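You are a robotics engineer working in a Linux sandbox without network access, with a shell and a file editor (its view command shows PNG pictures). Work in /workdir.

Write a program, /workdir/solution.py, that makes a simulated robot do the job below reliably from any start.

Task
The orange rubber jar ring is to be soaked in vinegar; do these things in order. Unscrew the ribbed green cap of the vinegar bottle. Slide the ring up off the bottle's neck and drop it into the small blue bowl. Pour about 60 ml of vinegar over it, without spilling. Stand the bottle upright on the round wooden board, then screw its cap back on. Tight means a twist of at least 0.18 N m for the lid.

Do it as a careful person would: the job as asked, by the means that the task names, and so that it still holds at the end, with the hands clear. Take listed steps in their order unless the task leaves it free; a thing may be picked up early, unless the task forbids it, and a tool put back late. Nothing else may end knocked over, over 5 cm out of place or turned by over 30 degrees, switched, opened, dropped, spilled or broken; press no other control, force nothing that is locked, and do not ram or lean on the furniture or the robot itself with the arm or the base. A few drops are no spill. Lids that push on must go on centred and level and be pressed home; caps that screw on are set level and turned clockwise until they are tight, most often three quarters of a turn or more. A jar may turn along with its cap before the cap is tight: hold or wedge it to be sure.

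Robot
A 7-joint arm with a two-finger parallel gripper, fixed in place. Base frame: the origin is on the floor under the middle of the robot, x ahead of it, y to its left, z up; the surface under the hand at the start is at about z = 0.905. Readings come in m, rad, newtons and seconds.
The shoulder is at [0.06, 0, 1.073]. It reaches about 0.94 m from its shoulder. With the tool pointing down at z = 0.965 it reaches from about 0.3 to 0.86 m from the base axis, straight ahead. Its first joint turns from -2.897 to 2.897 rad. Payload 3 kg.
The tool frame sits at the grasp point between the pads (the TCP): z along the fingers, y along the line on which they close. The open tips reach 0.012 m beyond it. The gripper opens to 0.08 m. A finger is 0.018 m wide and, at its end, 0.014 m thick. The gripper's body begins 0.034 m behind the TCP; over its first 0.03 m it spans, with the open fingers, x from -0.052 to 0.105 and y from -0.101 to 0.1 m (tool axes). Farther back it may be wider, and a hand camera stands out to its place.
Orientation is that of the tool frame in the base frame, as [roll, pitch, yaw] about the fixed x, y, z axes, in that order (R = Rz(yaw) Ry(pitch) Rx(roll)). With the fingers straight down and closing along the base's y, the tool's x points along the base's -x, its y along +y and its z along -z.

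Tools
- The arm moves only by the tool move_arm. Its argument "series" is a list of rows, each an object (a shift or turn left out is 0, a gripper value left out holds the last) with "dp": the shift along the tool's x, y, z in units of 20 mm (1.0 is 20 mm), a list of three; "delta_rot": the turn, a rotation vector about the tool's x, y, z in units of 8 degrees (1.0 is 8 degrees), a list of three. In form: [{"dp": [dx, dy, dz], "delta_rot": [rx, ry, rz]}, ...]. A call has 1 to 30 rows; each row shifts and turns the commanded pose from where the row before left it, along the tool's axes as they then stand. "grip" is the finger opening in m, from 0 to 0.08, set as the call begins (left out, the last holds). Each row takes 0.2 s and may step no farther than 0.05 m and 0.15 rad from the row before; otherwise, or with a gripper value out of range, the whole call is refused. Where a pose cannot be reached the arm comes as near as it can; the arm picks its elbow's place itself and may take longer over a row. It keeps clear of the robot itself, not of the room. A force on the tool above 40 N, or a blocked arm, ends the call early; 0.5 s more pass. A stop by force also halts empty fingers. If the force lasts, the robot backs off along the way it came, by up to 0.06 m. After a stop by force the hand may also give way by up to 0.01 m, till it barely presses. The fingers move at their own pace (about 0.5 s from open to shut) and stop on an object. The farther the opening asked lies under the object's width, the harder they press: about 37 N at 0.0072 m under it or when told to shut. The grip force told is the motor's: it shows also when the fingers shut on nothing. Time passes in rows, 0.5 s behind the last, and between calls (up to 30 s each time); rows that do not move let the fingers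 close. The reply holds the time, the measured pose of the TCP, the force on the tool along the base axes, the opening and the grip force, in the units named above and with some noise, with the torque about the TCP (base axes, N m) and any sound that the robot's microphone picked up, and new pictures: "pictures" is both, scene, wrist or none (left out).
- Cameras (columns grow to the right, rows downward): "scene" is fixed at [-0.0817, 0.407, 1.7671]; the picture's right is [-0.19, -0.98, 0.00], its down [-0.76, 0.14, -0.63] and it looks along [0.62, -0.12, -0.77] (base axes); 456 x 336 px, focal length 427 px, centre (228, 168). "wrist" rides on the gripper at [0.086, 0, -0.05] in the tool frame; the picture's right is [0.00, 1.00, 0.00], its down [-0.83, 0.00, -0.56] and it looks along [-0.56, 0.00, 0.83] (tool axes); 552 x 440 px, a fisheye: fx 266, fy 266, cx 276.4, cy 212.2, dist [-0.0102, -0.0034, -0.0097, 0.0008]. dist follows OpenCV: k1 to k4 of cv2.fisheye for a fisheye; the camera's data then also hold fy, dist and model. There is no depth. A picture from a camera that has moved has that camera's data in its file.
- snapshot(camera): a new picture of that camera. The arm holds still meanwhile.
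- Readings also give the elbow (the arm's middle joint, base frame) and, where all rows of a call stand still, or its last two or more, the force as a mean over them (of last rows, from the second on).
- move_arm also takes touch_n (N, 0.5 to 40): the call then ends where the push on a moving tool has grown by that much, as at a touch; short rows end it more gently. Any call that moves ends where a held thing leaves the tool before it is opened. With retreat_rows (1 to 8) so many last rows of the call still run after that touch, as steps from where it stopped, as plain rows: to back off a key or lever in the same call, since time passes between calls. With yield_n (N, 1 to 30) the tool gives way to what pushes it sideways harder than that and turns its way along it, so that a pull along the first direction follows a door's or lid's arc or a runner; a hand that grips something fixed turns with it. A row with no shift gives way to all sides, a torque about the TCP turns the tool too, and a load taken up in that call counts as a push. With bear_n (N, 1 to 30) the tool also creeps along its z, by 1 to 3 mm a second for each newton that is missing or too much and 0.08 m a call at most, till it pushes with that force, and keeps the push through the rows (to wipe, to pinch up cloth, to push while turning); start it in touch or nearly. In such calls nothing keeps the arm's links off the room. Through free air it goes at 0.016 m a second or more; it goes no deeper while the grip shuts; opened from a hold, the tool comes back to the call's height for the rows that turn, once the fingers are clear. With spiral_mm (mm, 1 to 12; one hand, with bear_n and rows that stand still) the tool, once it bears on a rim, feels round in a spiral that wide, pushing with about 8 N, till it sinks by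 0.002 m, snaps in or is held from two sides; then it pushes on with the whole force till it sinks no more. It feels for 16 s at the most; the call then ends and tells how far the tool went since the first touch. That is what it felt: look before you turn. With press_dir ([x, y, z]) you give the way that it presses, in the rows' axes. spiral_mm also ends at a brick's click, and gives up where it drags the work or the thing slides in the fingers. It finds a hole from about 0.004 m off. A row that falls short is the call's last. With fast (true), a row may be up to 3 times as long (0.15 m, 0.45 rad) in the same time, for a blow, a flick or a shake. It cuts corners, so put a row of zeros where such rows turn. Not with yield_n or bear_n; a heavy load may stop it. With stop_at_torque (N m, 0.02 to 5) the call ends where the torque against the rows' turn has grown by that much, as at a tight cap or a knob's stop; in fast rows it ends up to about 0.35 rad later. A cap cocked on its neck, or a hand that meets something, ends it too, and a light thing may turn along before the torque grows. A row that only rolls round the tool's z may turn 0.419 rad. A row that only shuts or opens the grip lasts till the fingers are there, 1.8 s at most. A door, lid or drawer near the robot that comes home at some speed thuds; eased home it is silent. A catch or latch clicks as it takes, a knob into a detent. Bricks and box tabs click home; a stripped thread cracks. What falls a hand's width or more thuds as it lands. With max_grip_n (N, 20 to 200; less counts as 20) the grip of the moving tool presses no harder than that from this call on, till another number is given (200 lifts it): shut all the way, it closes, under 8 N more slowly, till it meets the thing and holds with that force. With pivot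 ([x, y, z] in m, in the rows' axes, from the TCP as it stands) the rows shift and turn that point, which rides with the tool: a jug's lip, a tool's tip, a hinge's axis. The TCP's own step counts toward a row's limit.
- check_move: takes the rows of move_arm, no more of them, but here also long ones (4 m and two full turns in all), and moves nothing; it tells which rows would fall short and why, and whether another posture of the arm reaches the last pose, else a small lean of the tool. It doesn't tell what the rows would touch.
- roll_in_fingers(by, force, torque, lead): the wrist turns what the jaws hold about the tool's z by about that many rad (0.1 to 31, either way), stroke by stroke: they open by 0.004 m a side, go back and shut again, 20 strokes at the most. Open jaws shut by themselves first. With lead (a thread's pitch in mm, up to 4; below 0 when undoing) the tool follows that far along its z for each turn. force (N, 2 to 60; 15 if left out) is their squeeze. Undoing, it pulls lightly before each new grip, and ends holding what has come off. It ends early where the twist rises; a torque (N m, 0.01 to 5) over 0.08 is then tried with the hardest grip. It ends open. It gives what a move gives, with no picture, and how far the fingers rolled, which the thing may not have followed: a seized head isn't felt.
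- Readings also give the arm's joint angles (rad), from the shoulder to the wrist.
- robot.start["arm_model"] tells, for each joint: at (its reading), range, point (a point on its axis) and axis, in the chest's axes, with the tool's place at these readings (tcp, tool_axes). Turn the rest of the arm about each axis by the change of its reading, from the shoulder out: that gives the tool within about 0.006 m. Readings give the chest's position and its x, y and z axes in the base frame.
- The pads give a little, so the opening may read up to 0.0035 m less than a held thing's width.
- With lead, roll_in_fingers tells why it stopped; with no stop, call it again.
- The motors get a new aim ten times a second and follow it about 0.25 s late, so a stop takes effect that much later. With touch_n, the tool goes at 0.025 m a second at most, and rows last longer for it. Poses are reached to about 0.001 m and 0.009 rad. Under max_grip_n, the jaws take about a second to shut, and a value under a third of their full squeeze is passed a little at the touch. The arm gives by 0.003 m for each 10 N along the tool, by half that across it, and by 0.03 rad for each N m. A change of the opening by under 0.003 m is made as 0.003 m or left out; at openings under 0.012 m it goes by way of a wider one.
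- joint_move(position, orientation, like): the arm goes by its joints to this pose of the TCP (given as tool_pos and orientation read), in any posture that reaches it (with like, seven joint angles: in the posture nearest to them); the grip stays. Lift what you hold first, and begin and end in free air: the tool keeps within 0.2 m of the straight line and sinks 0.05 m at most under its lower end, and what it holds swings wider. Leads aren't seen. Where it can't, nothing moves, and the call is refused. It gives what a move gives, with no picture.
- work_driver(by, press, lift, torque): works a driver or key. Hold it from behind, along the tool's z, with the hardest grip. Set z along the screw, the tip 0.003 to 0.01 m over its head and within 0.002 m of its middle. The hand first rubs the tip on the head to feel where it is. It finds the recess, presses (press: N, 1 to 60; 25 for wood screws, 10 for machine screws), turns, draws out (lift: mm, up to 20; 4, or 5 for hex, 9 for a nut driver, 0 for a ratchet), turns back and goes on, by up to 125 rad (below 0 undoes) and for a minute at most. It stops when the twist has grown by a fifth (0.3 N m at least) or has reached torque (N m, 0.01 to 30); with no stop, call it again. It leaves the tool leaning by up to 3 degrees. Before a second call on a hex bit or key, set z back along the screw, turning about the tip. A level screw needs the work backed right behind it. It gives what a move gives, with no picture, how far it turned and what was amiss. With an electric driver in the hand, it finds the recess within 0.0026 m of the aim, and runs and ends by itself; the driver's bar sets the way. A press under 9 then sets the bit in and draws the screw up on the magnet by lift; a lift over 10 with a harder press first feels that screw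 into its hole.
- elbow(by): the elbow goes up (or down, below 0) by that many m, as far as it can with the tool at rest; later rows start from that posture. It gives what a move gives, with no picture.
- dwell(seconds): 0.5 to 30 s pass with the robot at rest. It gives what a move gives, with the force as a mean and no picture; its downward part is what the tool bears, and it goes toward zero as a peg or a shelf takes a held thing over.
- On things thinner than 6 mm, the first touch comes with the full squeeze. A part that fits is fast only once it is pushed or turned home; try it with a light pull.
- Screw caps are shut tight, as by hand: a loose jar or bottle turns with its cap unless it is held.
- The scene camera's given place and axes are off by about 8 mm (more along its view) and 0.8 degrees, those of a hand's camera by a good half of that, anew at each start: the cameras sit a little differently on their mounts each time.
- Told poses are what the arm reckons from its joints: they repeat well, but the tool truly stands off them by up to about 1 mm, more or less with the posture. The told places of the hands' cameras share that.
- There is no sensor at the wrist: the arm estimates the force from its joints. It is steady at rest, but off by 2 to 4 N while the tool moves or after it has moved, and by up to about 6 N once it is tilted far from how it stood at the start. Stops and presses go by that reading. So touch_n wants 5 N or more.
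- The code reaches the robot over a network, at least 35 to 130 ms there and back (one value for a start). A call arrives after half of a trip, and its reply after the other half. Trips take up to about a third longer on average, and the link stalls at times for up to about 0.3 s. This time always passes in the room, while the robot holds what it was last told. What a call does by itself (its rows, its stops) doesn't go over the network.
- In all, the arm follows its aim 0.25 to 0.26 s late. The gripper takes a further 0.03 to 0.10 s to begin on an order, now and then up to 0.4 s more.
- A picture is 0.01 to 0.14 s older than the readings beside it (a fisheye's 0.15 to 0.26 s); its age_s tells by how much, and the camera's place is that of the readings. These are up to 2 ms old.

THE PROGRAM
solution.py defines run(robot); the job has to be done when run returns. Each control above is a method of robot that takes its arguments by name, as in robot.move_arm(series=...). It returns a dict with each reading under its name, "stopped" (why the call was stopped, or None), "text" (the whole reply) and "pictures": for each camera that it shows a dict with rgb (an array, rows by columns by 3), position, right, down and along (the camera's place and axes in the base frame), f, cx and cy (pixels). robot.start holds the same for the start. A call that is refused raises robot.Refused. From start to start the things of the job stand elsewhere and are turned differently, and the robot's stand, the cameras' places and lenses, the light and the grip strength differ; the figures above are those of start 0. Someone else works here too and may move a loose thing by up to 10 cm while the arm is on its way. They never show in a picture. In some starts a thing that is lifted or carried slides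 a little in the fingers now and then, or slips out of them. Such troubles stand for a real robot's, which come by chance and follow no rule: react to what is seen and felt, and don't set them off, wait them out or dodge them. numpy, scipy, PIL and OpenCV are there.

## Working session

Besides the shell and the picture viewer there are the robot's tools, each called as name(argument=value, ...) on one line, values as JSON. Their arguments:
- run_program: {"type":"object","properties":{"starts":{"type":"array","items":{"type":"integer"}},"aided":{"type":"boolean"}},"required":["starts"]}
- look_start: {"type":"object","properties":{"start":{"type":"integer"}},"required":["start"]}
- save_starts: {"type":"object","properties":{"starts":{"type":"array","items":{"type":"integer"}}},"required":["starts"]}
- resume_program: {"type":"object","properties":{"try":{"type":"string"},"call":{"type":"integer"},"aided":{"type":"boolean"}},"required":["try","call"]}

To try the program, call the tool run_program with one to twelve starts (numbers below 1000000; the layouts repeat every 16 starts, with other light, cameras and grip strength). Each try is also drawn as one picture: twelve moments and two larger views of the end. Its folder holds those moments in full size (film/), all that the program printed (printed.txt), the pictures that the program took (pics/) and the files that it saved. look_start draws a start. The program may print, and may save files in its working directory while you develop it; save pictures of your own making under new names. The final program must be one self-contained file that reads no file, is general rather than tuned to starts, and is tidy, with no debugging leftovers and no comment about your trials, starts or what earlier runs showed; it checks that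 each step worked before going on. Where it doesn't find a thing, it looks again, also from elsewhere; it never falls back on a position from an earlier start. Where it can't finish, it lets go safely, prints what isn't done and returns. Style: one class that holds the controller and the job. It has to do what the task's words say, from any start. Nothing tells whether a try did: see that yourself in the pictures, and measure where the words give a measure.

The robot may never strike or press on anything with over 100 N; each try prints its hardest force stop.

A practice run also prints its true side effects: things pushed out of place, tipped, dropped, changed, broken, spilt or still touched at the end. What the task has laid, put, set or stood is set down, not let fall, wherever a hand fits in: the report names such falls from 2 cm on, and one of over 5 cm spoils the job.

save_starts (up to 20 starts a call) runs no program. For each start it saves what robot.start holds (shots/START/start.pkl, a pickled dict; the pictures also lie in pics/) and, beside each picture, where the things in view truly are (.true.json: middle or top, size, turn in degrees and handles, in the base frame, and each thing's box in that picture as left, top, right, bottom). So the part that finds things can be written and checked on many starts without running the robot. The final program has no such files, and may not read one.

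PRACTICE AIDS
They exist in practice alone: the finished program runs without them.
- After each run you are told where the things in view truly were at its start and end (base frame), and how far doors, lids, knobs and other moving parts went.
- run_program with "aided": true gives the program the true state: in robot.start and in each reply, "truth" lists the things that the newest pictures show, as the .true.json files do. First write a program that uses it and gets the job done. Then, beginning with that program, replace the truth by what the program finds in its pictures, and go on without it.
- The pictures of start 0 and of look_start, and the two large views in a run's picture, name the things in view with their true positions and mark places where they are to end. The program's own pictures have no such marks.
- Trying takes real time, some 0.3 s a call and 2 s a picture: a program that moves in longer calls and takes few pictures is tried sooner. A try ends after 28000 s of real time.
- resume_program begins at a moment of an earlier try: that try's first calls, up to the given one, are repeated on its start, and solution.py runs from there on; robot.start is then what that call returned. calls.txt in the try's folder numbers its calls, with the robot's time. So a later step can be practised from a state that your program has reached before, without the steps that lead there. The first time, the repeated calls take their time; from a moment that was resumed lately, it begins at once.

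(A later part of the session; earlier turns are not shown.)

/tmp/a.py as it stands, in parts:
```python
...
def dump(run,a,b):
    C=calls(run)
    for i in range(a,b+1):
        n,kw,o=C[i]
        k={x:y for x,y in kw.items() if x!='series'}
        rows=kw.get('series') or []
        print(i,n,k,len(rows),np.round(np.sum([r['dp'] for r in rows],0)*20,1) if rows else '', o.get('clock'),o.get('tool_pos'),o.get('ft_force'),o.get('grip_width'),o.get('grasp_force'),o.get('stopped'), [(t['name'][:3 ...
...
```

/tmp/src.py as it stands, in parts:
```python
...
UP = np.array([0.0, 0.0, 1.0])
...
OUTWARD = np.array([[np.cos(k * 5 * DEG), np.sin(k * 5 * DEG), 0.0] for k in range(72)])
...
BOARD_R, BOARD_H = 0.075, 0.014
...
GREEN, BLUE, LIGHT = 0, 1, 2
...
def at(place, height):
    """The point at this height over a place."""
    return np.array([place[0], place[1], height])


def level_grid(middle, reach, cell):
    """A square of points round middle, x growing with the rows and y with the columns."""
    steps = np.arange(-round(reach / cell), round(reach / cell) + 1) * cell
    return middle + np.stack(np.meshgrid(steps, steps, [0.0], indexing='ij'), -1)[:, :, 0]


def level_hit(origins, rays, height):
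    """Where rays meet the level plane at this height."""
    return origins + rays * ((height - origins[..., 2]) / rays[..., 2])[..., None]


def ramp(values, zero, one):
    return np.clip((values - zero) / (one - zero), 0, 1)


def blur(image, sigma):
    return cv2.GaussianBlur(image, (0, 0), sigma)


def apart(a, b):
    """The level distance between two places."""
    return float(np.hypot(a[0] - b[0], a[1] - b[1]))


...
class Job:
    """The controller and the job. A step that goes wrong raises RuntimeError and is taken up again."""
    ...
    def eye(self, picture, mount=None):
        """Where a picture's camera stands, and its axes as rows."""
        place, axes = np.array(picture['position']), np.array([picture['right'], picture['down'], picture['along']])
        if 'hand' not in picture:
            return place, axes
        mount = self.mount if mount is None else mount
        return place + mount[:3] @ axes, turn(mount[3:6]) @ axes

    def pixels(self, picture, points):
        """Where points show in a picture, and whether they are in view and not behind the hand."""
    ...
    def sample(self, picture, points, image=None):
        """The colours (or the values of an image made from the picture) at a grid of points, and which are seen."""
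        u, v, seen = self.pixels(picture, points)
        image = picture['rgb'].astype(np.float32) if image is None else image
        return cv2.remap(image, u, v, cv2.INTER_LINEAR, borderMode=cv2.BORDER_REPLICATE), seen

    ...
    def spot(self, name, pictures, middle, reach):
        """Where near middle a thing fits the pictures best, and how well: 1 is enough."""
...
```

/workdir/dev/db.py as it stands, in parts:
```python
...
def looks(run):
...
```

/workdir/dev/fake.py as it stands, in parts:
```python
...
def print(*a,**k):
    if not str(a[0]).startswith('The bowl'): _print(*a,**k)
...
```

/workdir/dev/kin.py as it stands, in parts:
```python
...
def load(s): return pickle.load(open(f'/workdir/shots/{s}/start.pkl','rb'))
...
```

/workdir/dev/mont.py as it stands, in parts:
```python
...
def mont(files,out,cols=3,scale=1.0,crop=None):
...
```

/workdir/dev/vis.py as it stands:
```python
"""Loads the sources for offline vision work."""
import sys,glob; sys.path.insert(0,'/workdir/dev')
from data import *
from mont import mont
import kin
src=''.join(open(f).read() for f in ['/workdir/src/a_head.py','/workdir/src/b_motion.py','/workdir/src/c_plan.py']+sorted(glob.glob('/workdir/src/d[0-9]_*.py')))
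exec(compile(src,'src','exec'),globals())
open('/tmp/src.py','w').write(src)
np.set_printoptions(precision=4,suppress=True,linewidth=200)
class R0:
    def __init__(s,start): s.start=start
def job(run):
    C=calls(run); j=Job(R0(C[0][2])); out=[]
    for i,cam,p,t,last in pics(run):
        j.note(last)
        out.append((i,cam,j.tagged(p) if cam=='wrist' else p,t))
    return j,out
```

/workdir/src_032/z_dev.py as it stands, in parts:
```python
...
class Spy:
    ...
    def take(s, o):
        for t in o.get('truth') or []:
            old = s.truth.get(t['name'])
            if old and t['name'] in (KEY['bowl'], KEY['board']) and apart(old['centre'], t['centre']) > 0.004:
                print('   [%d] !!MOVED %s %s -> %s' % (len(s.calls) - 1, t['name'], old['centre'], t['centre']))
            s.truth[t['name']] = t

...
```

View /tmp/m.png

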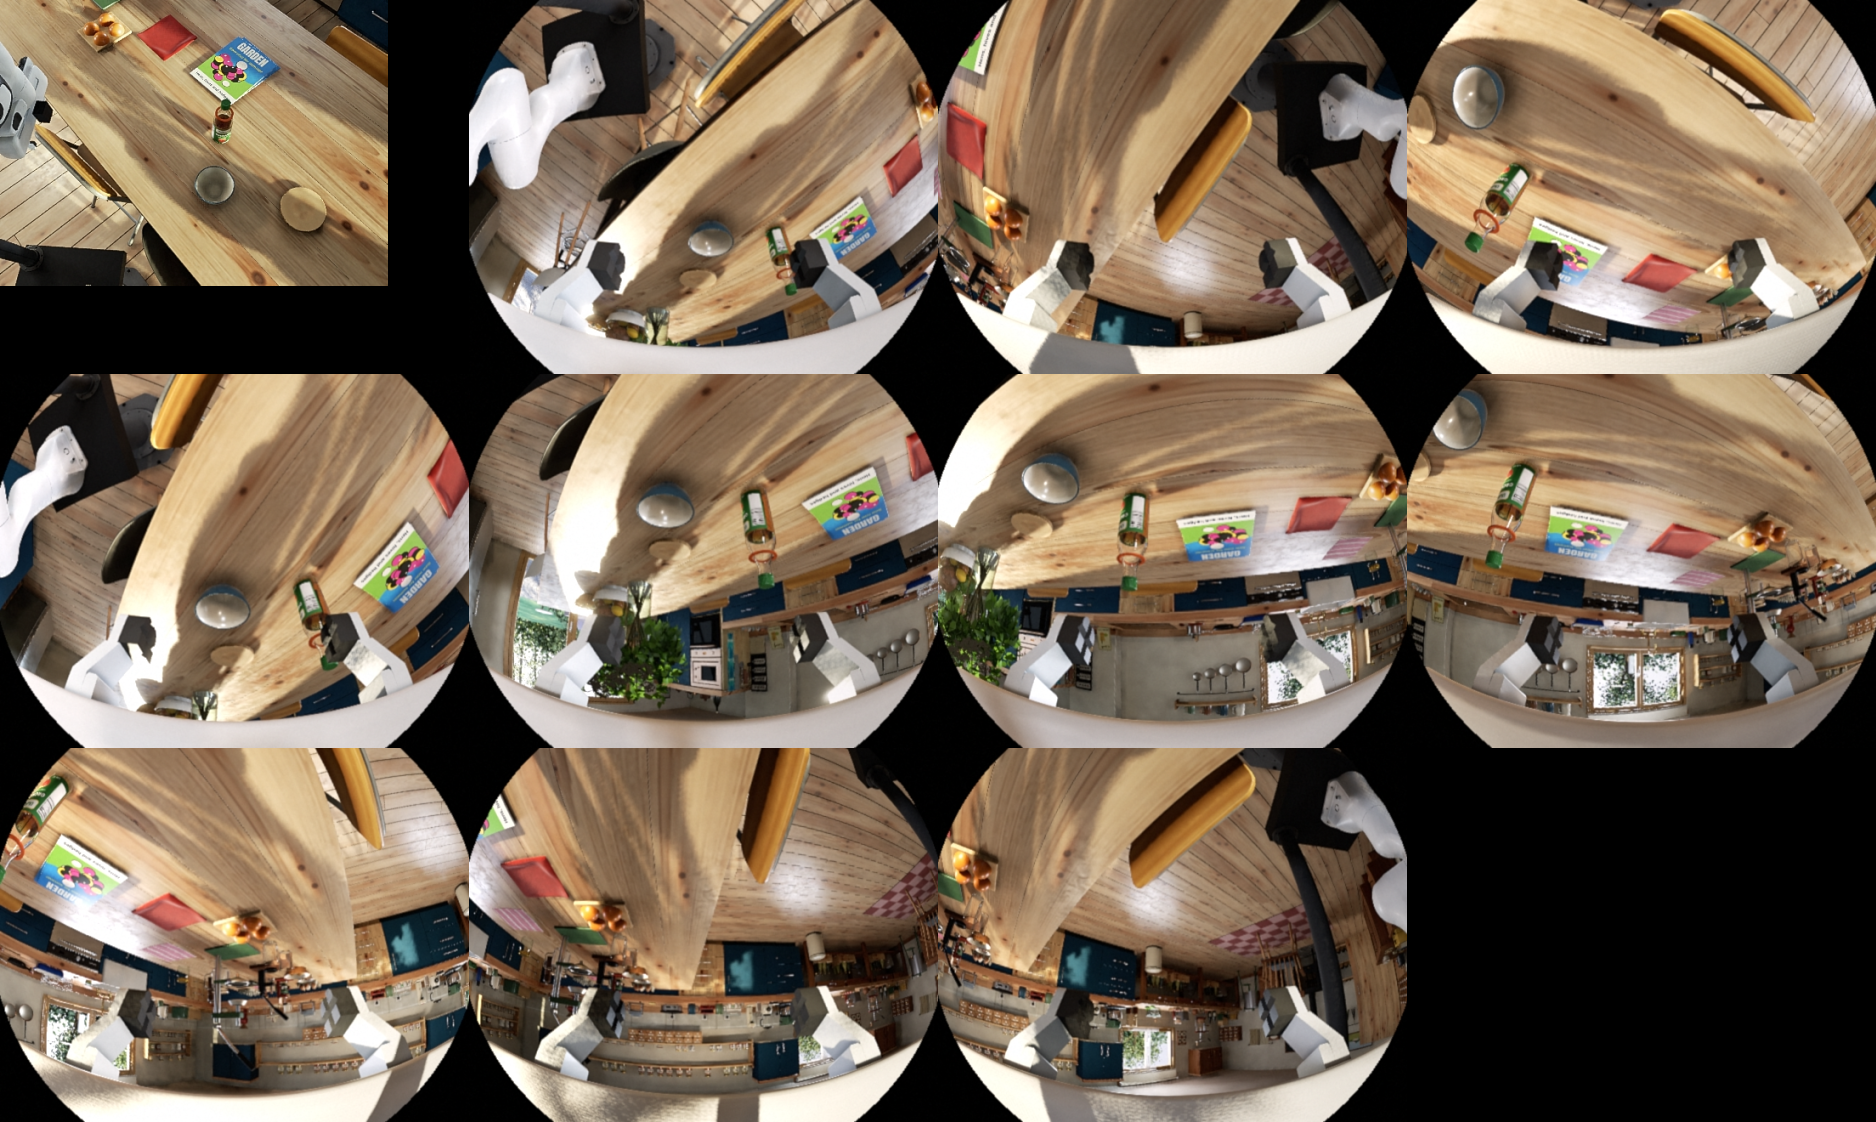

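```bash
cd /workdir; ls shots | sort -n | tr '\n' ' '; echo; cat dev/data.py; ls runs | tr '\n' ' '; ls dev
```

```text
0 1 2 3 4 5 6 7 8 9 10 11 12 13 14 15 
import pickle, numpy as np, glob
def calls(run): return pickle.load(open(f'/workdir/runs/{run}/calls.pkl','rb'))
def pics(run):
    """(call index, picture, truth dict, last readings)"""
    out=[]; last=None
    for i,(n,kw,o) in enumerate(calls(run)):
        if 'tool_pos' in o: last=o
        for cam,p in (o.get('pictures') or {}).items():
            out.append((i,cam,p,{t['name']:t for t in o.get('truth') or []},last))
    return out
002_start1 003_start1 004_start1 005_start1 006_start1 007_start1 008_start1 009_start17 009_start4 009_start9 010_start1 011_start1 012_start1 013_start1 013_start10 013_start12 013_start3 013_start4 013_start7 014_start1 014_start10 014_start12 014_start3 014_start4 014_start7 015_start16 015_start18 015_start19 015_start21 015_start22 015_start23 015_start24 015_start25 015_start26 015_start27 015_start29 015_start31 016_start32 016_start34 016_start35 016_start38 016_start39 016_start46 017_start35 018_start35 019_start39 020_start39 021_start35 022_start39 023_start35 024_start38 025_start38 026_start48 026_start50 026_start51 026_start54 026_start55 026_start58 027_start54 028_start54 029_start54 030_start58 030_start65 030_start67 030_start71 031_start51 031_start58 032_start51 033_start100 033_start101 033_start102 033_start104 033_start105 033_start106 033_start107 033_start108 base.py
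build.sh
cal.pkl
cam.py
data.py
db.py
dump.py
e1.py
e10.py
e11.py
e12.py
e13.py
e14.py
e2.py
e3.py
e4.py
e5.py
e6.py
e7.py
e8.py
e9.py
ed.py
fake.py
kin.py
last.sh
mk_band.py
mk_world.py
mont.py
resume.py
show.sh
t_ang.py
t_band0.py
t_band1.py
t_band2.py
t_band3.py
t_band4.py
t_band5.py
t_body.py
t_cal.py
t_cal2.py
t_cal3.py
t_cap.py
t_cap2.py
t_dbg.py
t_det.py
t_lay.py
t_lev0.py
t_lev1.py
t_lev2.py
t_lev3.py
t_lev4.py
t_lev5.py
t_lev6.py
t_pinch.py
t_plan.py
t_reach.py
t_ring.py
t_ring2.py
t_tall.py
t_vol0.py
t_vol1.py
t_vol2.py
t_vol3.py
t_vol4.py
t_vol5.py
t_vol6.py
t_vol7.py
t_vol8.py
vis.py
world.pkl
```

save_starts(starts=[200,201,202,203,204,205,206,207,208,209,210,211,212,213,214,215,216,217,218,219])

```text
shots/200: start.pkl, pics/000_scene.true.json, pics/000_wrist.true.json
shots/201: start.pkl, pics/000_scene.true.json, pics/000_wrist.true.json
shots/202: start.pkl, pics/000_scene.true.json, pics/000_wrist.true.json
shots/203: start.pkl, pics/000_scene.true.json, pics/000_wrist.true.json
shots/204: start.pkl, pics/000_scene.true.json, pics/000_wrist.true.json
shots/205: start.pkl, pics/000_scene.true.json, pics/000_wrist.true.json
shots/206: start.pkl, pics/000_scene.true.json, pics/000_wrist.true.json
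shots/207: start.pkl, pics/000_scene.true.json, pics/000_wrist.true.json
shots/208: start.pkl, pics/000_scene.true.json, pics/000_wrist.true.json
shots/209: start.pkl, pics/000_scene.true.json, pics/000_wrist.true.json
shots/210: start.pkl, pics/000_scene.true.json, pics/000_wrist.true.json
shots/211: start.pkl, pics/000_scene.true.json, pics/000_wrist.true.json
shots/212: start.pkl, pics/000_scene.true.json, pics/000_wrist.true.json
shots/213: start.pkl, pics/000_scene.true.json, pics/000_wrist.true.json
shots/214: start.pkl, pics/000_scene.true.json, pics/000_wrist.true.json
shots/215: start.pkl, pics/000_scene.true.json, pics/000_wrist.true.json
shots/216: start.pkl, pics/000_scene.true.json, pics/000_wrist.true.json
shots/217: start.pkl, pics/000_scene.true.json, pics/000_wrist.true.json
shots/218: start.pkl, pics/000_scene.true.json, pics/000_wrist.true.json
shots/219: start.pkl, pics/000_scene.true.json, pics/000_wrist.true.json
```

save_starts(starts=[220,221,222,223,224,225,226,227,228,229,230,231,232,233,234,235,236,237,238,239])

```text
shots/220: start.pkl, pics/000_scene.true.json, pics/000_wrist.true.json
shots/221: start.pkl, pics/000_scene.true.json, pics/000_wrist.true.json
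shots/222: start.pkl, pics/000_scene.true.json, pics/000_wrist.true.json
shots/223: start.pkl, pics/000_scene.true.json, pics/000_wrist.true.json
shots/224: start.pkl, pics/000_scene.true.json, pics/000_wrist.true.json
shots/225: start.pkl, pics/000_scene.true.json, pics/000_wrist.true.json
shots/226: start.pkl, pics/000_scene.true.json, pics/000_wrist.true.json
shots/227: start.pkl, pics/000_scene.true.json, pics/000_wrist.true.json
shots/228: start.pkl, pics/000_scene.true.json, pics/000_wrist.true.json
shots/229: start.pkl, pics/000_scene.true.json, pics/000_wrist.true.json
shots/230: start.pkl, pics/000_scene.true.json, pics/000_wrist.true.json
shots/231: start.pkl, pics/000_scene.true.json, pics/000_wrist.true.json
shots/232: start.pkl, pics/000_scene.true.json, pics/000_wrist.true.json
shots/233: start.pkl, pics/000_scene.true.json, pics/000_wrist.true.json
shots/234: start.pkl, pics/000_scene.true.json, pics/000_wrist.true.json
shots/235: start.pkl, pics/000_scene.true.json, pics/000_wrist.true.json
shots/236: start.pkl, pics/000_scene.true.json, pics/000_wrist.true.json
shots/237: start.pkl, pics/000_scene.true.json, pics/000_wrist.true.json
shots/238: start.pkl, pics/000_scene.true.json, pics/000_wrist.true.json
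shots/239: start.pkl, pics/000_scene.true.json, pics/000_wrist.true.json
```

```bash
cd /workdir; cat > dev/t_scene.py <<'E'
from vis import *
import pickle,json,sys
KEY = {'bottle': 'condiment bottle', 'bowl': 'small bowl', 'board': 'round cheese board'}
for s in list(range(16))+list(range(200,240)):
    st=pickle.load(open(f'/workdir/shots/{s}/start.pkl','rb'))
    T={}
    for c in ('wrist','scene'):
        J=json.load(open(f'/workdir/shots/{s}/pics/000_{c}.true.json'))
        J=J if isinstance(J,list) else J.get('things',J)
        for t in J: T[t['name']]=t
    j=Job(R0(st)); sc=st['pictures']['scene']
    mid=level_hit(np.array(sc['position']),np.array(sc['along']),j.table)
    out=f"{s:3d} L{s%16:2d} hand {j.p[:2]} mid {mid[:2].round(2)}"
    for n in KEY:
        p,score=j.spot(n,[sc],mid,0.6)
        t=T.get(KEY[n]); c=np.array(t.get('centre',t.get('middle'))) if t else None
        e=apart(p,c) if t else -1
        out+=f" | {n} {score:.2f} err {e*1000:4.0f} d {apart(c,mid) if t else -1:.2f}"+(' BAD' if e>0.05 or e<0 or score<1 else '')
    print(out,flush=True)
E
cd dev; time python3 t_scene.py
```

```text
  0 L 0 hand [0.4144 0.2526] mid [0.61 0.28] | bottle 1.47 err   18 d 0.33 | bowl 1.73 err   17 d 0.34 | board 1.80 err   17 d 0.12
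  1 L 1 hand [0.3636 0.1662] mid [0.29 0.23] | bottle 1.67 err   14 d 0.30 | bowl 1.83 err   13 d 0.17 | board 1.28 err  506 d 0.33 BAD
  2 L 2 hand [0.2818 0.247 ] mid [0.43 0.3 ] | bottle 1.48 err   10 d 0.07 | bowl 1.79 err   15 d 0.14 | board 2.55 err   16 d 0.30
  3 L 3 hand [0.4229 0.0259] mid [0.45 0.39] | bottle 1.48 err   15 d 0.25 | bowl 1.79 err   15 d 0.14 | board 1.83 err   16 d 0.30
  4 L 4 hand [0.4207 0.1448] mid [0.35 0.37] | bottle 1.52 err    5 d 0.20 | bowl 1.75 err    6 d 0.15 | board 2.56 err    5 d 0.32
  5 L 5 hand [ 0.4367 -0.0461] mid [0.44 0.01] | bottle 1.27 err    4 d 0.33 | bowl 1.69 err    6 d 0.16 | board 2.44 err    8 d 0.24
  6 L 6 hand [0.4572 0.1137] mid [0.44 0.48] | bottle 1.18 err   17 d 0.14 | bowl 1.50 err   12 d 0.08 | board 2.37 err    8 d 0.35
  7 L 7 hand [0.4279 0.0459] mid [ 0.58 -0.03] | bottle 1.15 err    6 d 0.11 | bowl 1.73 err   16 d 0.28 | board 1.04 err  642 d 0.30 BAD
  8 L 8 hand [0.1419 0.464 ] mid [0.54 0.18] | bottle 1.36 err    9 d 0.20 | bowl 1.80 err   12 d 0.26 | board 1.15 err  536 d 0.05 BAD
  9 L 9 hand [0.2713 0.2616] mid [0.5  0.41] | bottle 1.37 err   13 d 0.15 | bowl 1.77 err   19 d 0.18 | board 2.30 err   19 d 0.15
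 10 L10 hand [0.4952 0.109 ] mid [0.54 0.47] | bottle 1.34 err   13 d 0.17 | bowl 1.61 err   11 d 0.24 | board 2.22 err   15 d 0.19
 11 L11 hand [0.3885 0.2728] mid [0.42 0.22] | bottle 1.44 err    9 d 0.05 | bowl 1.75 err    5 d 0.22 | board 2.49 err    3 d 0.25
 12 L12 hand [0.0896 0.499 ] mid [0.25 0.43] | bottle 1.25 err   14 d 0.05 | bowl 1.57 err   19 d 0.29 | board 1.78 err   13 d 0.24
 13 L13 hand [0.5269 0.1135] mid [0.48 0.13] | bottle 1.27 err   14 d 0.19 | bowl 1.67 err   12 d 0.42 | board 2.12 err   14 d 0.27
 14 L14 hand [0.1557 0.4523] mid [0.38 0.39] | bottle 1.52 err    7 d 0.13 | bowl 1.77 err    1 d 0.28 | board 2.51 err   10 d 0.31
 15 L15 hand [0.3435 0.1637] mid [0.59 0.03] | bottle 1.36 err   10 d 0.16 | bowl 1.48 err    1 d 0.20 | board 2.19 err    5 d 0.24
200 L 8 hand [0.3995 0.1705] mid [0.44 0.29] | bottle 1.47 err   13 d 0.17 | bowl 1.78 err   13 d 0.14 | board 1.19 err  739 d 0.19 BAD
201 L 9 hand [0.0629 0.4736] mid [0.35 0.5 ] | bottle 1.16 err   20 d 0.12 | bowl 1.58 err   16 d 0.12 | board 2.32 err   21 d 0.32
202 L10 hand [0.2286 0.4227] mid [0.48 0.41] | bottle 1.64 err   12 d 0.25 | bowl 1.71 err   13 d 0.21 | board 2.55 err   12 d 0.21
203 L11 hand [0.3975 0.0363] mid [0.44 0.24] | bottle 1.20 err   15 d 0.02 | bowl 1.79 err   12 d 0.20 | board 2.38 err   13 d 0.23
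204 L12 hand [0.4395 0.0871] mid [0.21 0.43] | bottle 1.18 err   34 d 0.09 | bowl 1.70 err   41 d 0.32 | board 2.00 err   37 d 0.28
205 L13 hand [ 0.4391 -0.0209] mid [0.49 0.08] | bottle 1.08 err   19 d 0.24 | bowl 1.61 err   15 d 0.47 | board 1.93 err   14 d 0.29
206 L14 hand [0.3933 0.263 ] mid [0.46 0.34] | bottle 1.28 err   10 d 0.06 | bowl 1.79 err   14 d 0.30 | board 2.26 err   10 d 0.22
207 L15 hand [0.375  0.1437] mid [0.54 0.01] | bottle 1.25 err    2 d 0.20 | bowl 1.53 err    3 d 0.25 | board 1.94 err    4 d 0.20
208 L 0 hand [0.4555 0.2368] mid [0.52 0.23] | bottle 1.56 err    4 d 0.35 | bowl 1.85 err    1 d 0.33 | board 1.68 err    2 d 0.05
209 L 1 hand [0.2358 0.4008] mid [0.4  0.29] | bottle 1.33 err   15 d 0.18 | bowl 1.73 err   14 d 0.18 | board 1.06 err  518 d 0.27 BAD
210 L 2 hand [0.3204 0.2959] mid [0.42 0.41] | bottle 1.36 err    7 d 0.12 | bowl 1.49 err    7 d 0.06 | board 2.42 err   10 d 0.31
211 L 3 hand [0.3001 0.303 ] mid [0.49 0.45] | bottle 1.20 err   17 d 0.18 | bowl 1.72 err   18 d 0.12 | board 1.84 err   13 d 0.26
212 L 4 hand [0.4136 0.2261] mid [0.45 0.3 ] | bottle 1.30 err   10 d 0.18 | bowl 1.82 err   11 d 0.27 | board 2.05 err   14 d 0.23
213 L 5 hand [0.3032 0.3654] mid [ 0.67 -0.05] | bottle 1.35 err    3 d 0.21 | bowl 1.56 err    7 d 0.21 | board 2.35 err    4 d 0.16
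214 L 6 hand [0.0697 0.3693] mid [0.38 0.44] | bottle 1.26 err   26 d 0.20 | bowl 1.56 err   19 d 0.09 | board 2.40 err   22 d 0.39
215 L 7 hand [ 0.3371 -0.234 ] mid [ 0.53 -0.11] | bottle 1.25 err    8 d 0.20 | bowl 1.74 err   11 d 0.37 | board 1.42 err  672 d 0.28 BAD
216 L 8 hand [ 0.4919 -0.0905] mid [0.4 0.2] | bottle 1.73 err   16 d 0.25 | bowl 1.83 err   19 d 0.23 | board 1.39 err   14 d 0.19
217 L 9 hand [0.4373 0.189 ] mid [0.4  0.34] | bottle 1.12 err   23 d 0.06 | bowl 1.77 err   30 d 0.24 | board 2.13 err   35 d 0.25
218 L10 hand [0.2678 0.3082] mid [0.54 0.52] | bottle 1.30 err   23 d 0.13 | bowl 1.71 err   21 d 0.24 | board 2.27 err   18 d 0.23
219 L11 hand [0.3281 0.275 ] mid [0.42 0.22] | bottle 1.30 err    8 d 0.05 | bowl 1.78 err    5 d 0.22 | board 2.55 err    8 d 0.25
220 L12 hand [0.1112 0.5293] mid [0.14 0.41] | bottle 1.34 err   17 d 0.15 | bowl 1.79 err   12 d 0.37 | board 2.03 err   13 d 0.33
221 L13 hand [0.0492 0.4698] mid [0.46 0.15] | bottle 1.16 err    6 d 0.17 | bowl 1.48 err    8 d 0.40 | board 2.07 err    6 d 0.27
222 L14 hand [0.446  0.2218] mid [0.4  0.34] | bottle 1.22 err   10 d 0.11 | bowl 1.73 err    5 d 0.32 | board 2.11 err   16 d 0.28
223 L15 hand [ 0.3977 -0.2044] mid [ 0.54 -0.07] | bottle 1.40 err   13 d 0.21 | bowl 1.73 err   15 d 0.30 | board 1.88 err   18 d 0.13
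224 L 0 hand [0.4812 0.211 ] mid [0.58 0.25] | bottle 1.39 err   12 d 0.34 | bowl 1.62 err   10 d 0.35 | board 1.45 err   14 d 0.08
225 L 1 hand [0.467  0.1657] mid [0.5  0.25] | bottle 0.99 err   14 d 0.15 BAD | bowl 1.79 err   10 d 0.28 | board 2.04 err   13 d 0.18
226 L 2 hand [0.1109 0.4063] mid [0.5  0.25] | bottle 1.18 err   13 d 0.06 | bowl 1.83 err   19 d 0.22 | board 1.86 err   26 d 0.24
227 L 3 hand [0.3724 0.1628] mid [0.43 0.5 ] | bottle 1.31 err    7 d 0.17 | bowl 1.52 err   12 d 0.04 | board 1.88 err   11 d 0.33
228 L 4 hand [0.4084 0.0392] mid [0.32 0.26] | bottle 1.32 err   19 d 0.30 | bowl 1.59 err   17 d 0.24 | board 2.36 err   21 d 0.37
229 L 5 hand [ 0.3509 -0.2312] mid [0.56 0.09] | bottle 1.29 err   32 d 0.20 | bowl 1.61 err   33 d 0.04 | board 2.57 err   30 d 0.27
230 L 6 hand [0.4855 0.0081] mid [0.52 0.57] | bottle 1.41 err    5 d 0.05 | bowl 1.59 err    6 d 0.16 | board 2.46 err    5 d 0.33
231 L 7 hand [0.3918 0.1352] mid [0.56 0.02] | bottle 1.17 err   22 d 0.08 | bowl 1.49 err   23 d 0.25 | board 1.28 err  641 d 0.36 BAD
232 L 8 hand [0.2613 0.4349] mid [0.34 0.23] | bottle 1.72 err    6 d 0.28 | bowl 1.81 err    6 d 0.22 | board 1.22 err  484 d 0.24 BAD
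233 L 9 hand [0.1302 0.3515] mid [0.42 0.3 ] | bottle 1.33 err   14 d 0.10 | bowl 1.73 err   18 d 0.27 | board 2.52 err   25 d 0.24
234 L10 hand [0.0808 0.4783] mid [0.36 0.47] | bottle 1.39 err    5 d 0.28 | bowl 1.60 err   10 d 0.07 | board 2.52 err   11 d 0.34
235 L11 hand [ 0.4428 -0.089 ] mid [0.39 0.25] | bottle 1.10 err   15 d 0.07 | bowl 1.65 err   13 d 0.21 | board 2.49 err   15 d 0.28
236 L12 hand [0.4693 0.1693] mid [0.46 0.3 ] | bottle 1.10 err   30 d 0.20 | bowl 1.77 err   31 d 0.36 | board 2.19 err   35 d 0.01
237 L13 hand [0.4192 0.1075] mid [0.84 0.25] | bottle 0.97 err   17 d 0.45 BAD | bowl 1.63 err   18 d 0.46 | board 1.81 err   23 d 0.14
238 L14 hand [ 0.4162 -0.0239] mid [0.49 0.36] | bottle 1.44 err   17 d 0.03 | bowl 1.81 err   18 d 0.29 | board 2.33 err   21 d 0.21
239 L15 hand [0.3678 0.3803] mid [ 0.66 -0.08] | bottle 1.25 err    7 d 0.11 | bowl 1.69 err    7 d 0.25 | board 1.95 err    8 d 0.22
real	0m24.913s
user	0m40.105s
sys	0m0.231s
```

```bash
cd /workdir/dev; cat > /tmp/v.py <<'E'
import sys; sys.path.insert(0,'/workdir/dev')
from vis import *
import pickle,json
ims=[]
for s in (1,7,8,200,209,215,231,232,216):
    st=pickle.load(open(f'/workdir/shots/{s}/start.pkl','rb')); T={}
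    for c in ('wrist','scene'):
        J=json.load(open(f'/workdir/shots/{s}/pics/000_{c}.true.json')); J=J if isinstance(J,list) else J.get('things',J)
        for t in J: T[t['name']]=t
    j=Job(R0(st)); sc=st['pictures']['scene']
    mid=level_hit(np.array(sc['position']),np.array(sc['along']),j.table)
    p,score=j.spot('board',[sc],mid,0.6); t=T['round cheese board']; c=at(t.get('centre',t.get('middle')),j.table)
    p2,s2=j.spot('board',[sc],c,0.04)
    im=cv2.resize(sc['rgb'][...,::-1].copy(),None,fx=1.35,fy=1.35)
    for q,col in ((p,(0,0,255)),(c,(0,255,0))):
        u,v,_=j.pixels(sc,q+UP*0.014+OUTWARD[::6]*0.095)
        for a,b in zip(u,v): cv2.circle(im,(int(a*1.35),int(b*1.35)),1,col,-1)
    cv2.putText(im,f'{s} best {score:.2f} true {s2:.2f}',(4,16),0,0.55,(0,255,255),2)
    ims.append(im)
mont(ims,'/tmp/m.png',3,1.0)
E
python3 /tmp/v.py
```

```text
(no output)
```

View /tmp/m.png

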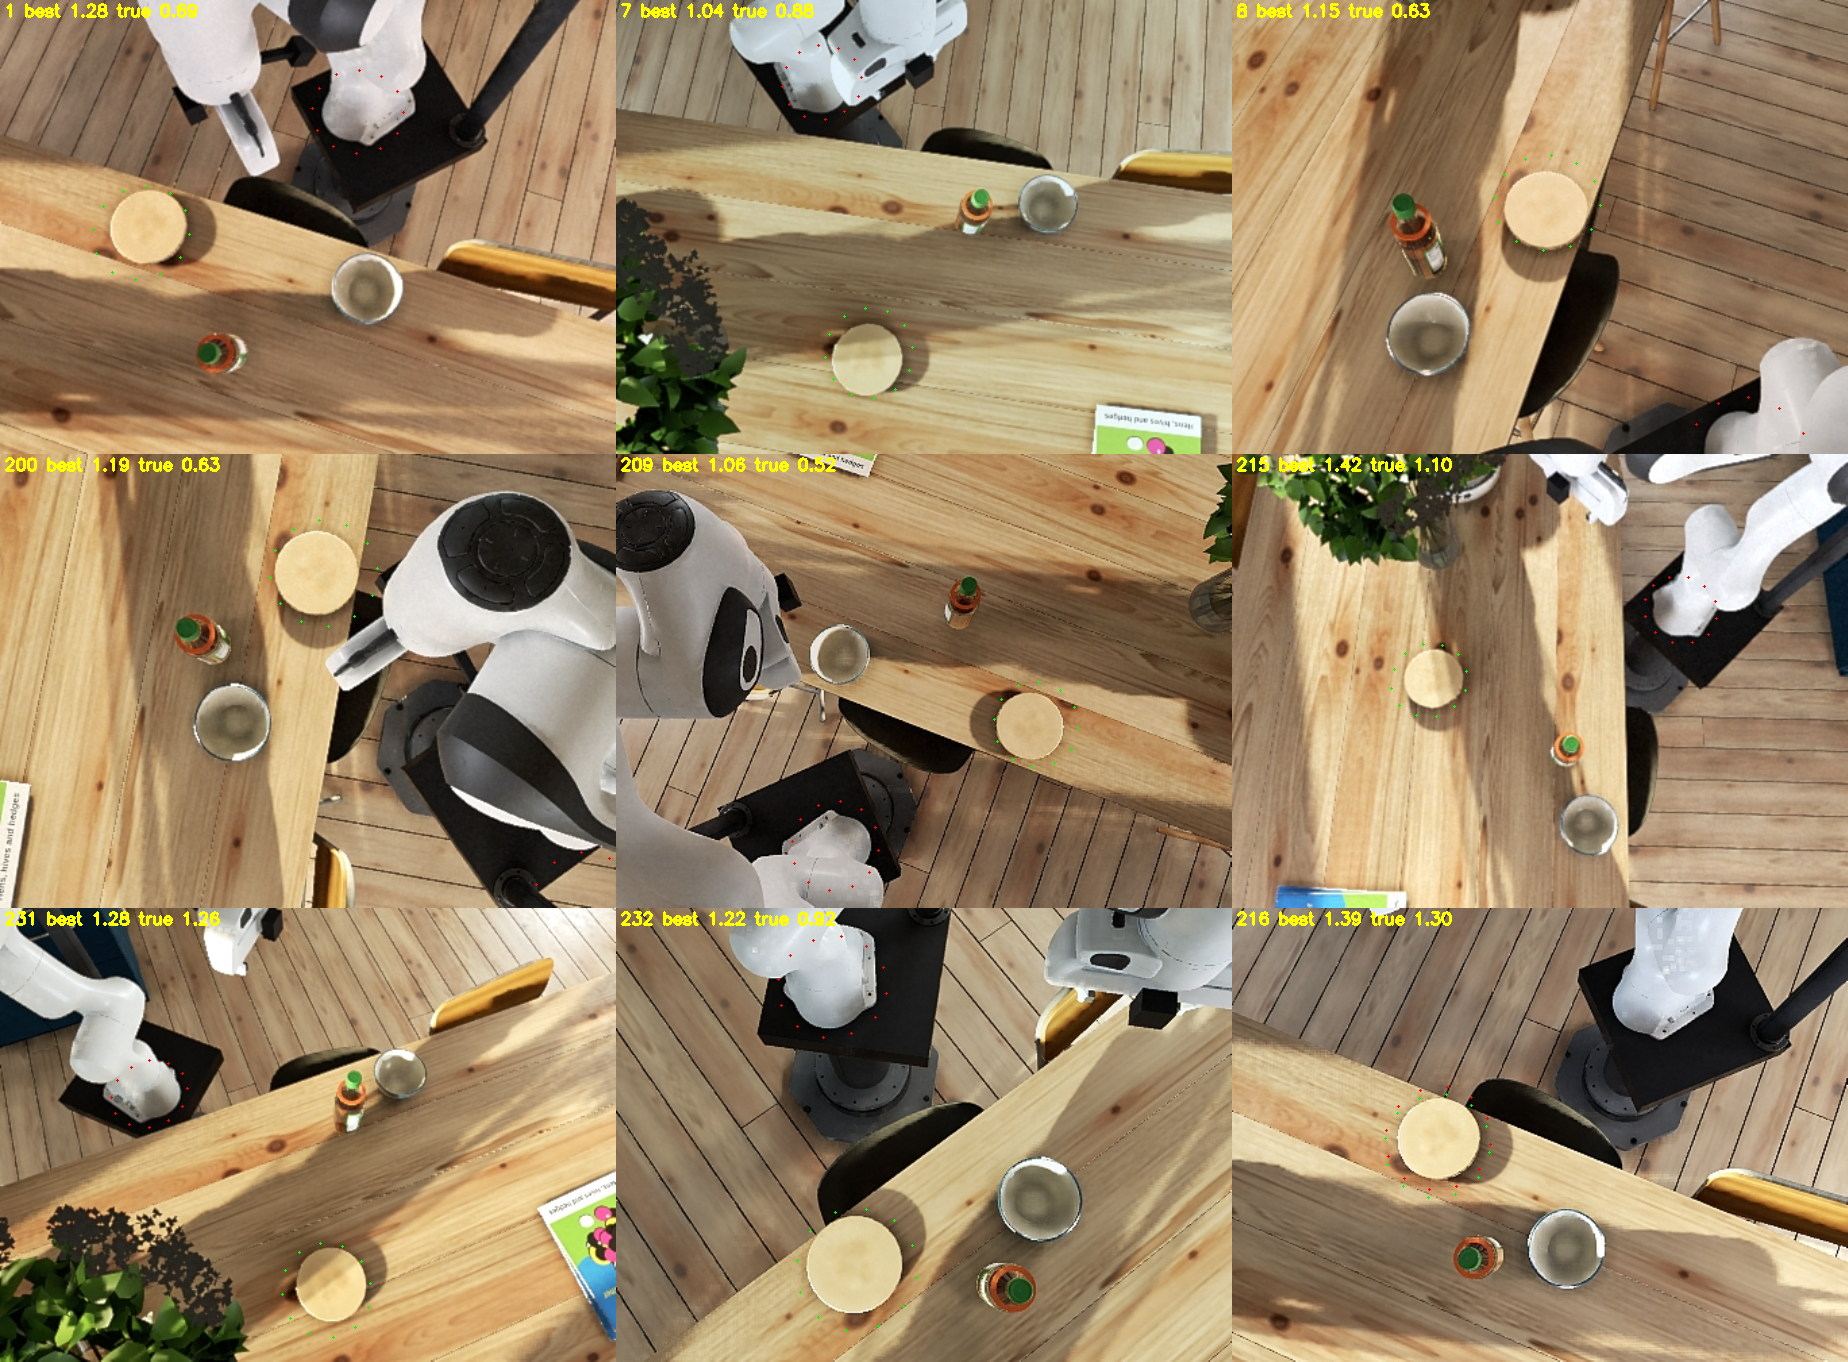

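```bash
cd /workdir/dev; cat > mk_board.py <<'E'
"""Every saved picture in which the board is in view -> /tmp/board.pkl"""
import db
from db import *
import json
runs=[os.path.basename(d) for d in sorted(glob.glob('/workdir/runs/*')) if os.path.exists(d+'/notes.pkl') and os.path.basename(d)[:3] in ('015','016','026','030','031','033')]
out=[]
for run in runs:
    for j,i,cam,p,T,n in looks(run):
        t=T.get('round cheese board')
        if not t: continue
        by=n['by'] if n['call']==i else ['-']*3
        use = cam=='scene' or i<=22 or 'stand_bottle' in by
        if not use: continue
        p={k:v for k,v in p.items() if k!='tints'}
        out.append(dict(run=run,i=i,cam=cam,p=p,by=by,mount=j.mount,table=j.table,wood=j.wood,held=j.held,board=at(t['centre'],j.table),bowl=at(T['small bowl']['centre'],j.table) if 'small bowl' in T else None,bottle=np.array(T['condiment bottle']['centre']) if 'condiment bottle' in T else None))
for s in list(range(16))+list(range(200,240)):
    st=pickle.load(open(f'/workdir/shots/{s}/start.pkl','rb')); T={}
    for c in ('wrist','scene'):
        J=json.load(open(f'/workdir/shots/{s}/pics/000_{c}.true.json')); J=J if isinstance(J,list) else J.get('things',J)
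        for t in J: T[t['name']]=t
    g=lambda n: at(T[n].get('centre',T[n].get('middle')),0.905)
    out.append(dict(run=f'shot{s}',i=0,cam='scene',p=dict(st['pictures']['scene']),by=['-']*3,mount=np.zeros(6),table=0.905,wood={},held=None,board=g('round cheese board'),bowl=g('small bowl'),bottle=g('condiment bottle')))
pickle.dump((st,out),open('/tmp/board.pkl','wb')); print(len(out))
E
time python3 mk_board.py; ls -la /tmp/board.pkl
cat > t_board.py <<'E'
from vis import *
import pickle
st,D=pickle.load(open('/tmp/board.pkl','rb')); j=Job(R0(st))
def maps(picture,middle,reach,cell):
    radius=BOARD_R; margin=round((radius+0.018)/cell)
    grid=level_grid(middle,(round(reach/cell)+margin)*cell,cell)
    tints,seen=j.sample(picture,grid,j.tints(picture)); ray=grid-j.eye(picture)[0]
    seen&=np.hypot(ray[...,0],ray[...,1])<-2.5*ray[...,2]
    offsets=level_grid(np.zeros(3),margin*cell,cell); distance=np.linalg.norm(offsets,axis=2)+1e-9
    def mean(image,low,high,factor=1.0):
        zone=ramp(distance,low-cell,low)*ramp(distance,high+cell,high)
        return cv2.filter2D(np.float32(image*seen),-1,np.float32(zone*factor/zone.sum()))[margin:-margin,margin:-margin]
    slope=np.gradient(blur(tints[...,LIGHT],0.7),cell); size=np.sqrt(slope[0]**2+slope[1]**2+100)
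    fit=sum(-mean(slope[k]/size,radius,radius,offsets[...,k]/distance) for k in (0,1))
    sl,outward=(slope[0]+1j*slope[1])/size,(offsets[...,0]+1j*offsets[...,1])/distance
    fit=0.3*fit+0.7*sum(mean(take(sl**2),radius,radius,take(outward**2)) for take in (np.real,np.imag))
    s=mean(1.0,radius,radius); si=mean(1.0,0,0.065)+1e-3
    return dict(score=fit/(s+0.25)/0.3,seen=s,diff=mean(tints[...,BLUE],0.055,0.07)-mean(tints[...,BLUE],0.08,0.09),
      blue=mean(tints[...,BLUE],0,0.065)/si,green=mean(tints[...,GREEN],0,0.065)/si,light=mean(tints[...,LIGHT],0,0.065)/si,rough=mean(np.sqrt(slope[0]**2+slope[1]**2)/size,0,0.065)/si),level_grid(middle,reach,cell)
R=[]
for d in D:
    j.mount,j.table,j.wood=d['mount'],d['table'],dict(d['wood'])
    p=dict(d['p']); M,g=maps(p,np.array([0.45,0.25,j.table+BOARD_H]),0.6,0.002)
    dist=np.linalg.norm(g[...,:2]-d['board'][:2],axis=2); near=dist<(0.045 if d['cam']=='scene' else 0.015)
    k=np.unravel_index(np.where(near,M['score'],-9).argmax(),dist.shape)
    R.append(dict({n:float(m[k]) for n,m in M.items()},true=1,run=d['run'],i=d['i'],cam=d['cam'],by=d['by'],held=d['held']))
    sc=np.where(dist>0.1,M['score'],-9)
    for _ in range(3):
        k=np.unravel_index(sc.argmax(),sc.shape)
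        if sc[k]<0.7: break
        R.append(dict({n:float(m[k]) for n,m in M.items()},true=0,run=d['run'],i=d['i'],cam=d['cam'],by=d['by'],held=d['held'],base=apart(g[k],j.shoulder),bowl=apart(g[k],d['bowl']) if d['bowl'] is not None else 9,at=g[k]))
        sc=np.where(np.linalg.norm(g-g[k],axis=2)>0.08,sc,-9)
pickle.dump(R,open('/tmp/boardR.pkl','wb'))
E
time python3 t_board.py
```

```text
492
-rw-r--r-- 1 agent agent 310139126 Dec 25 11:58 /tmp/board.pkl
real	0m4.027s
user	0m1.129s
sys	0m1.682s
bash:  9122 Killed                     python3 t_board.py

real	6m19.219s
user	2m7.402s
sys	2m0.520s
```

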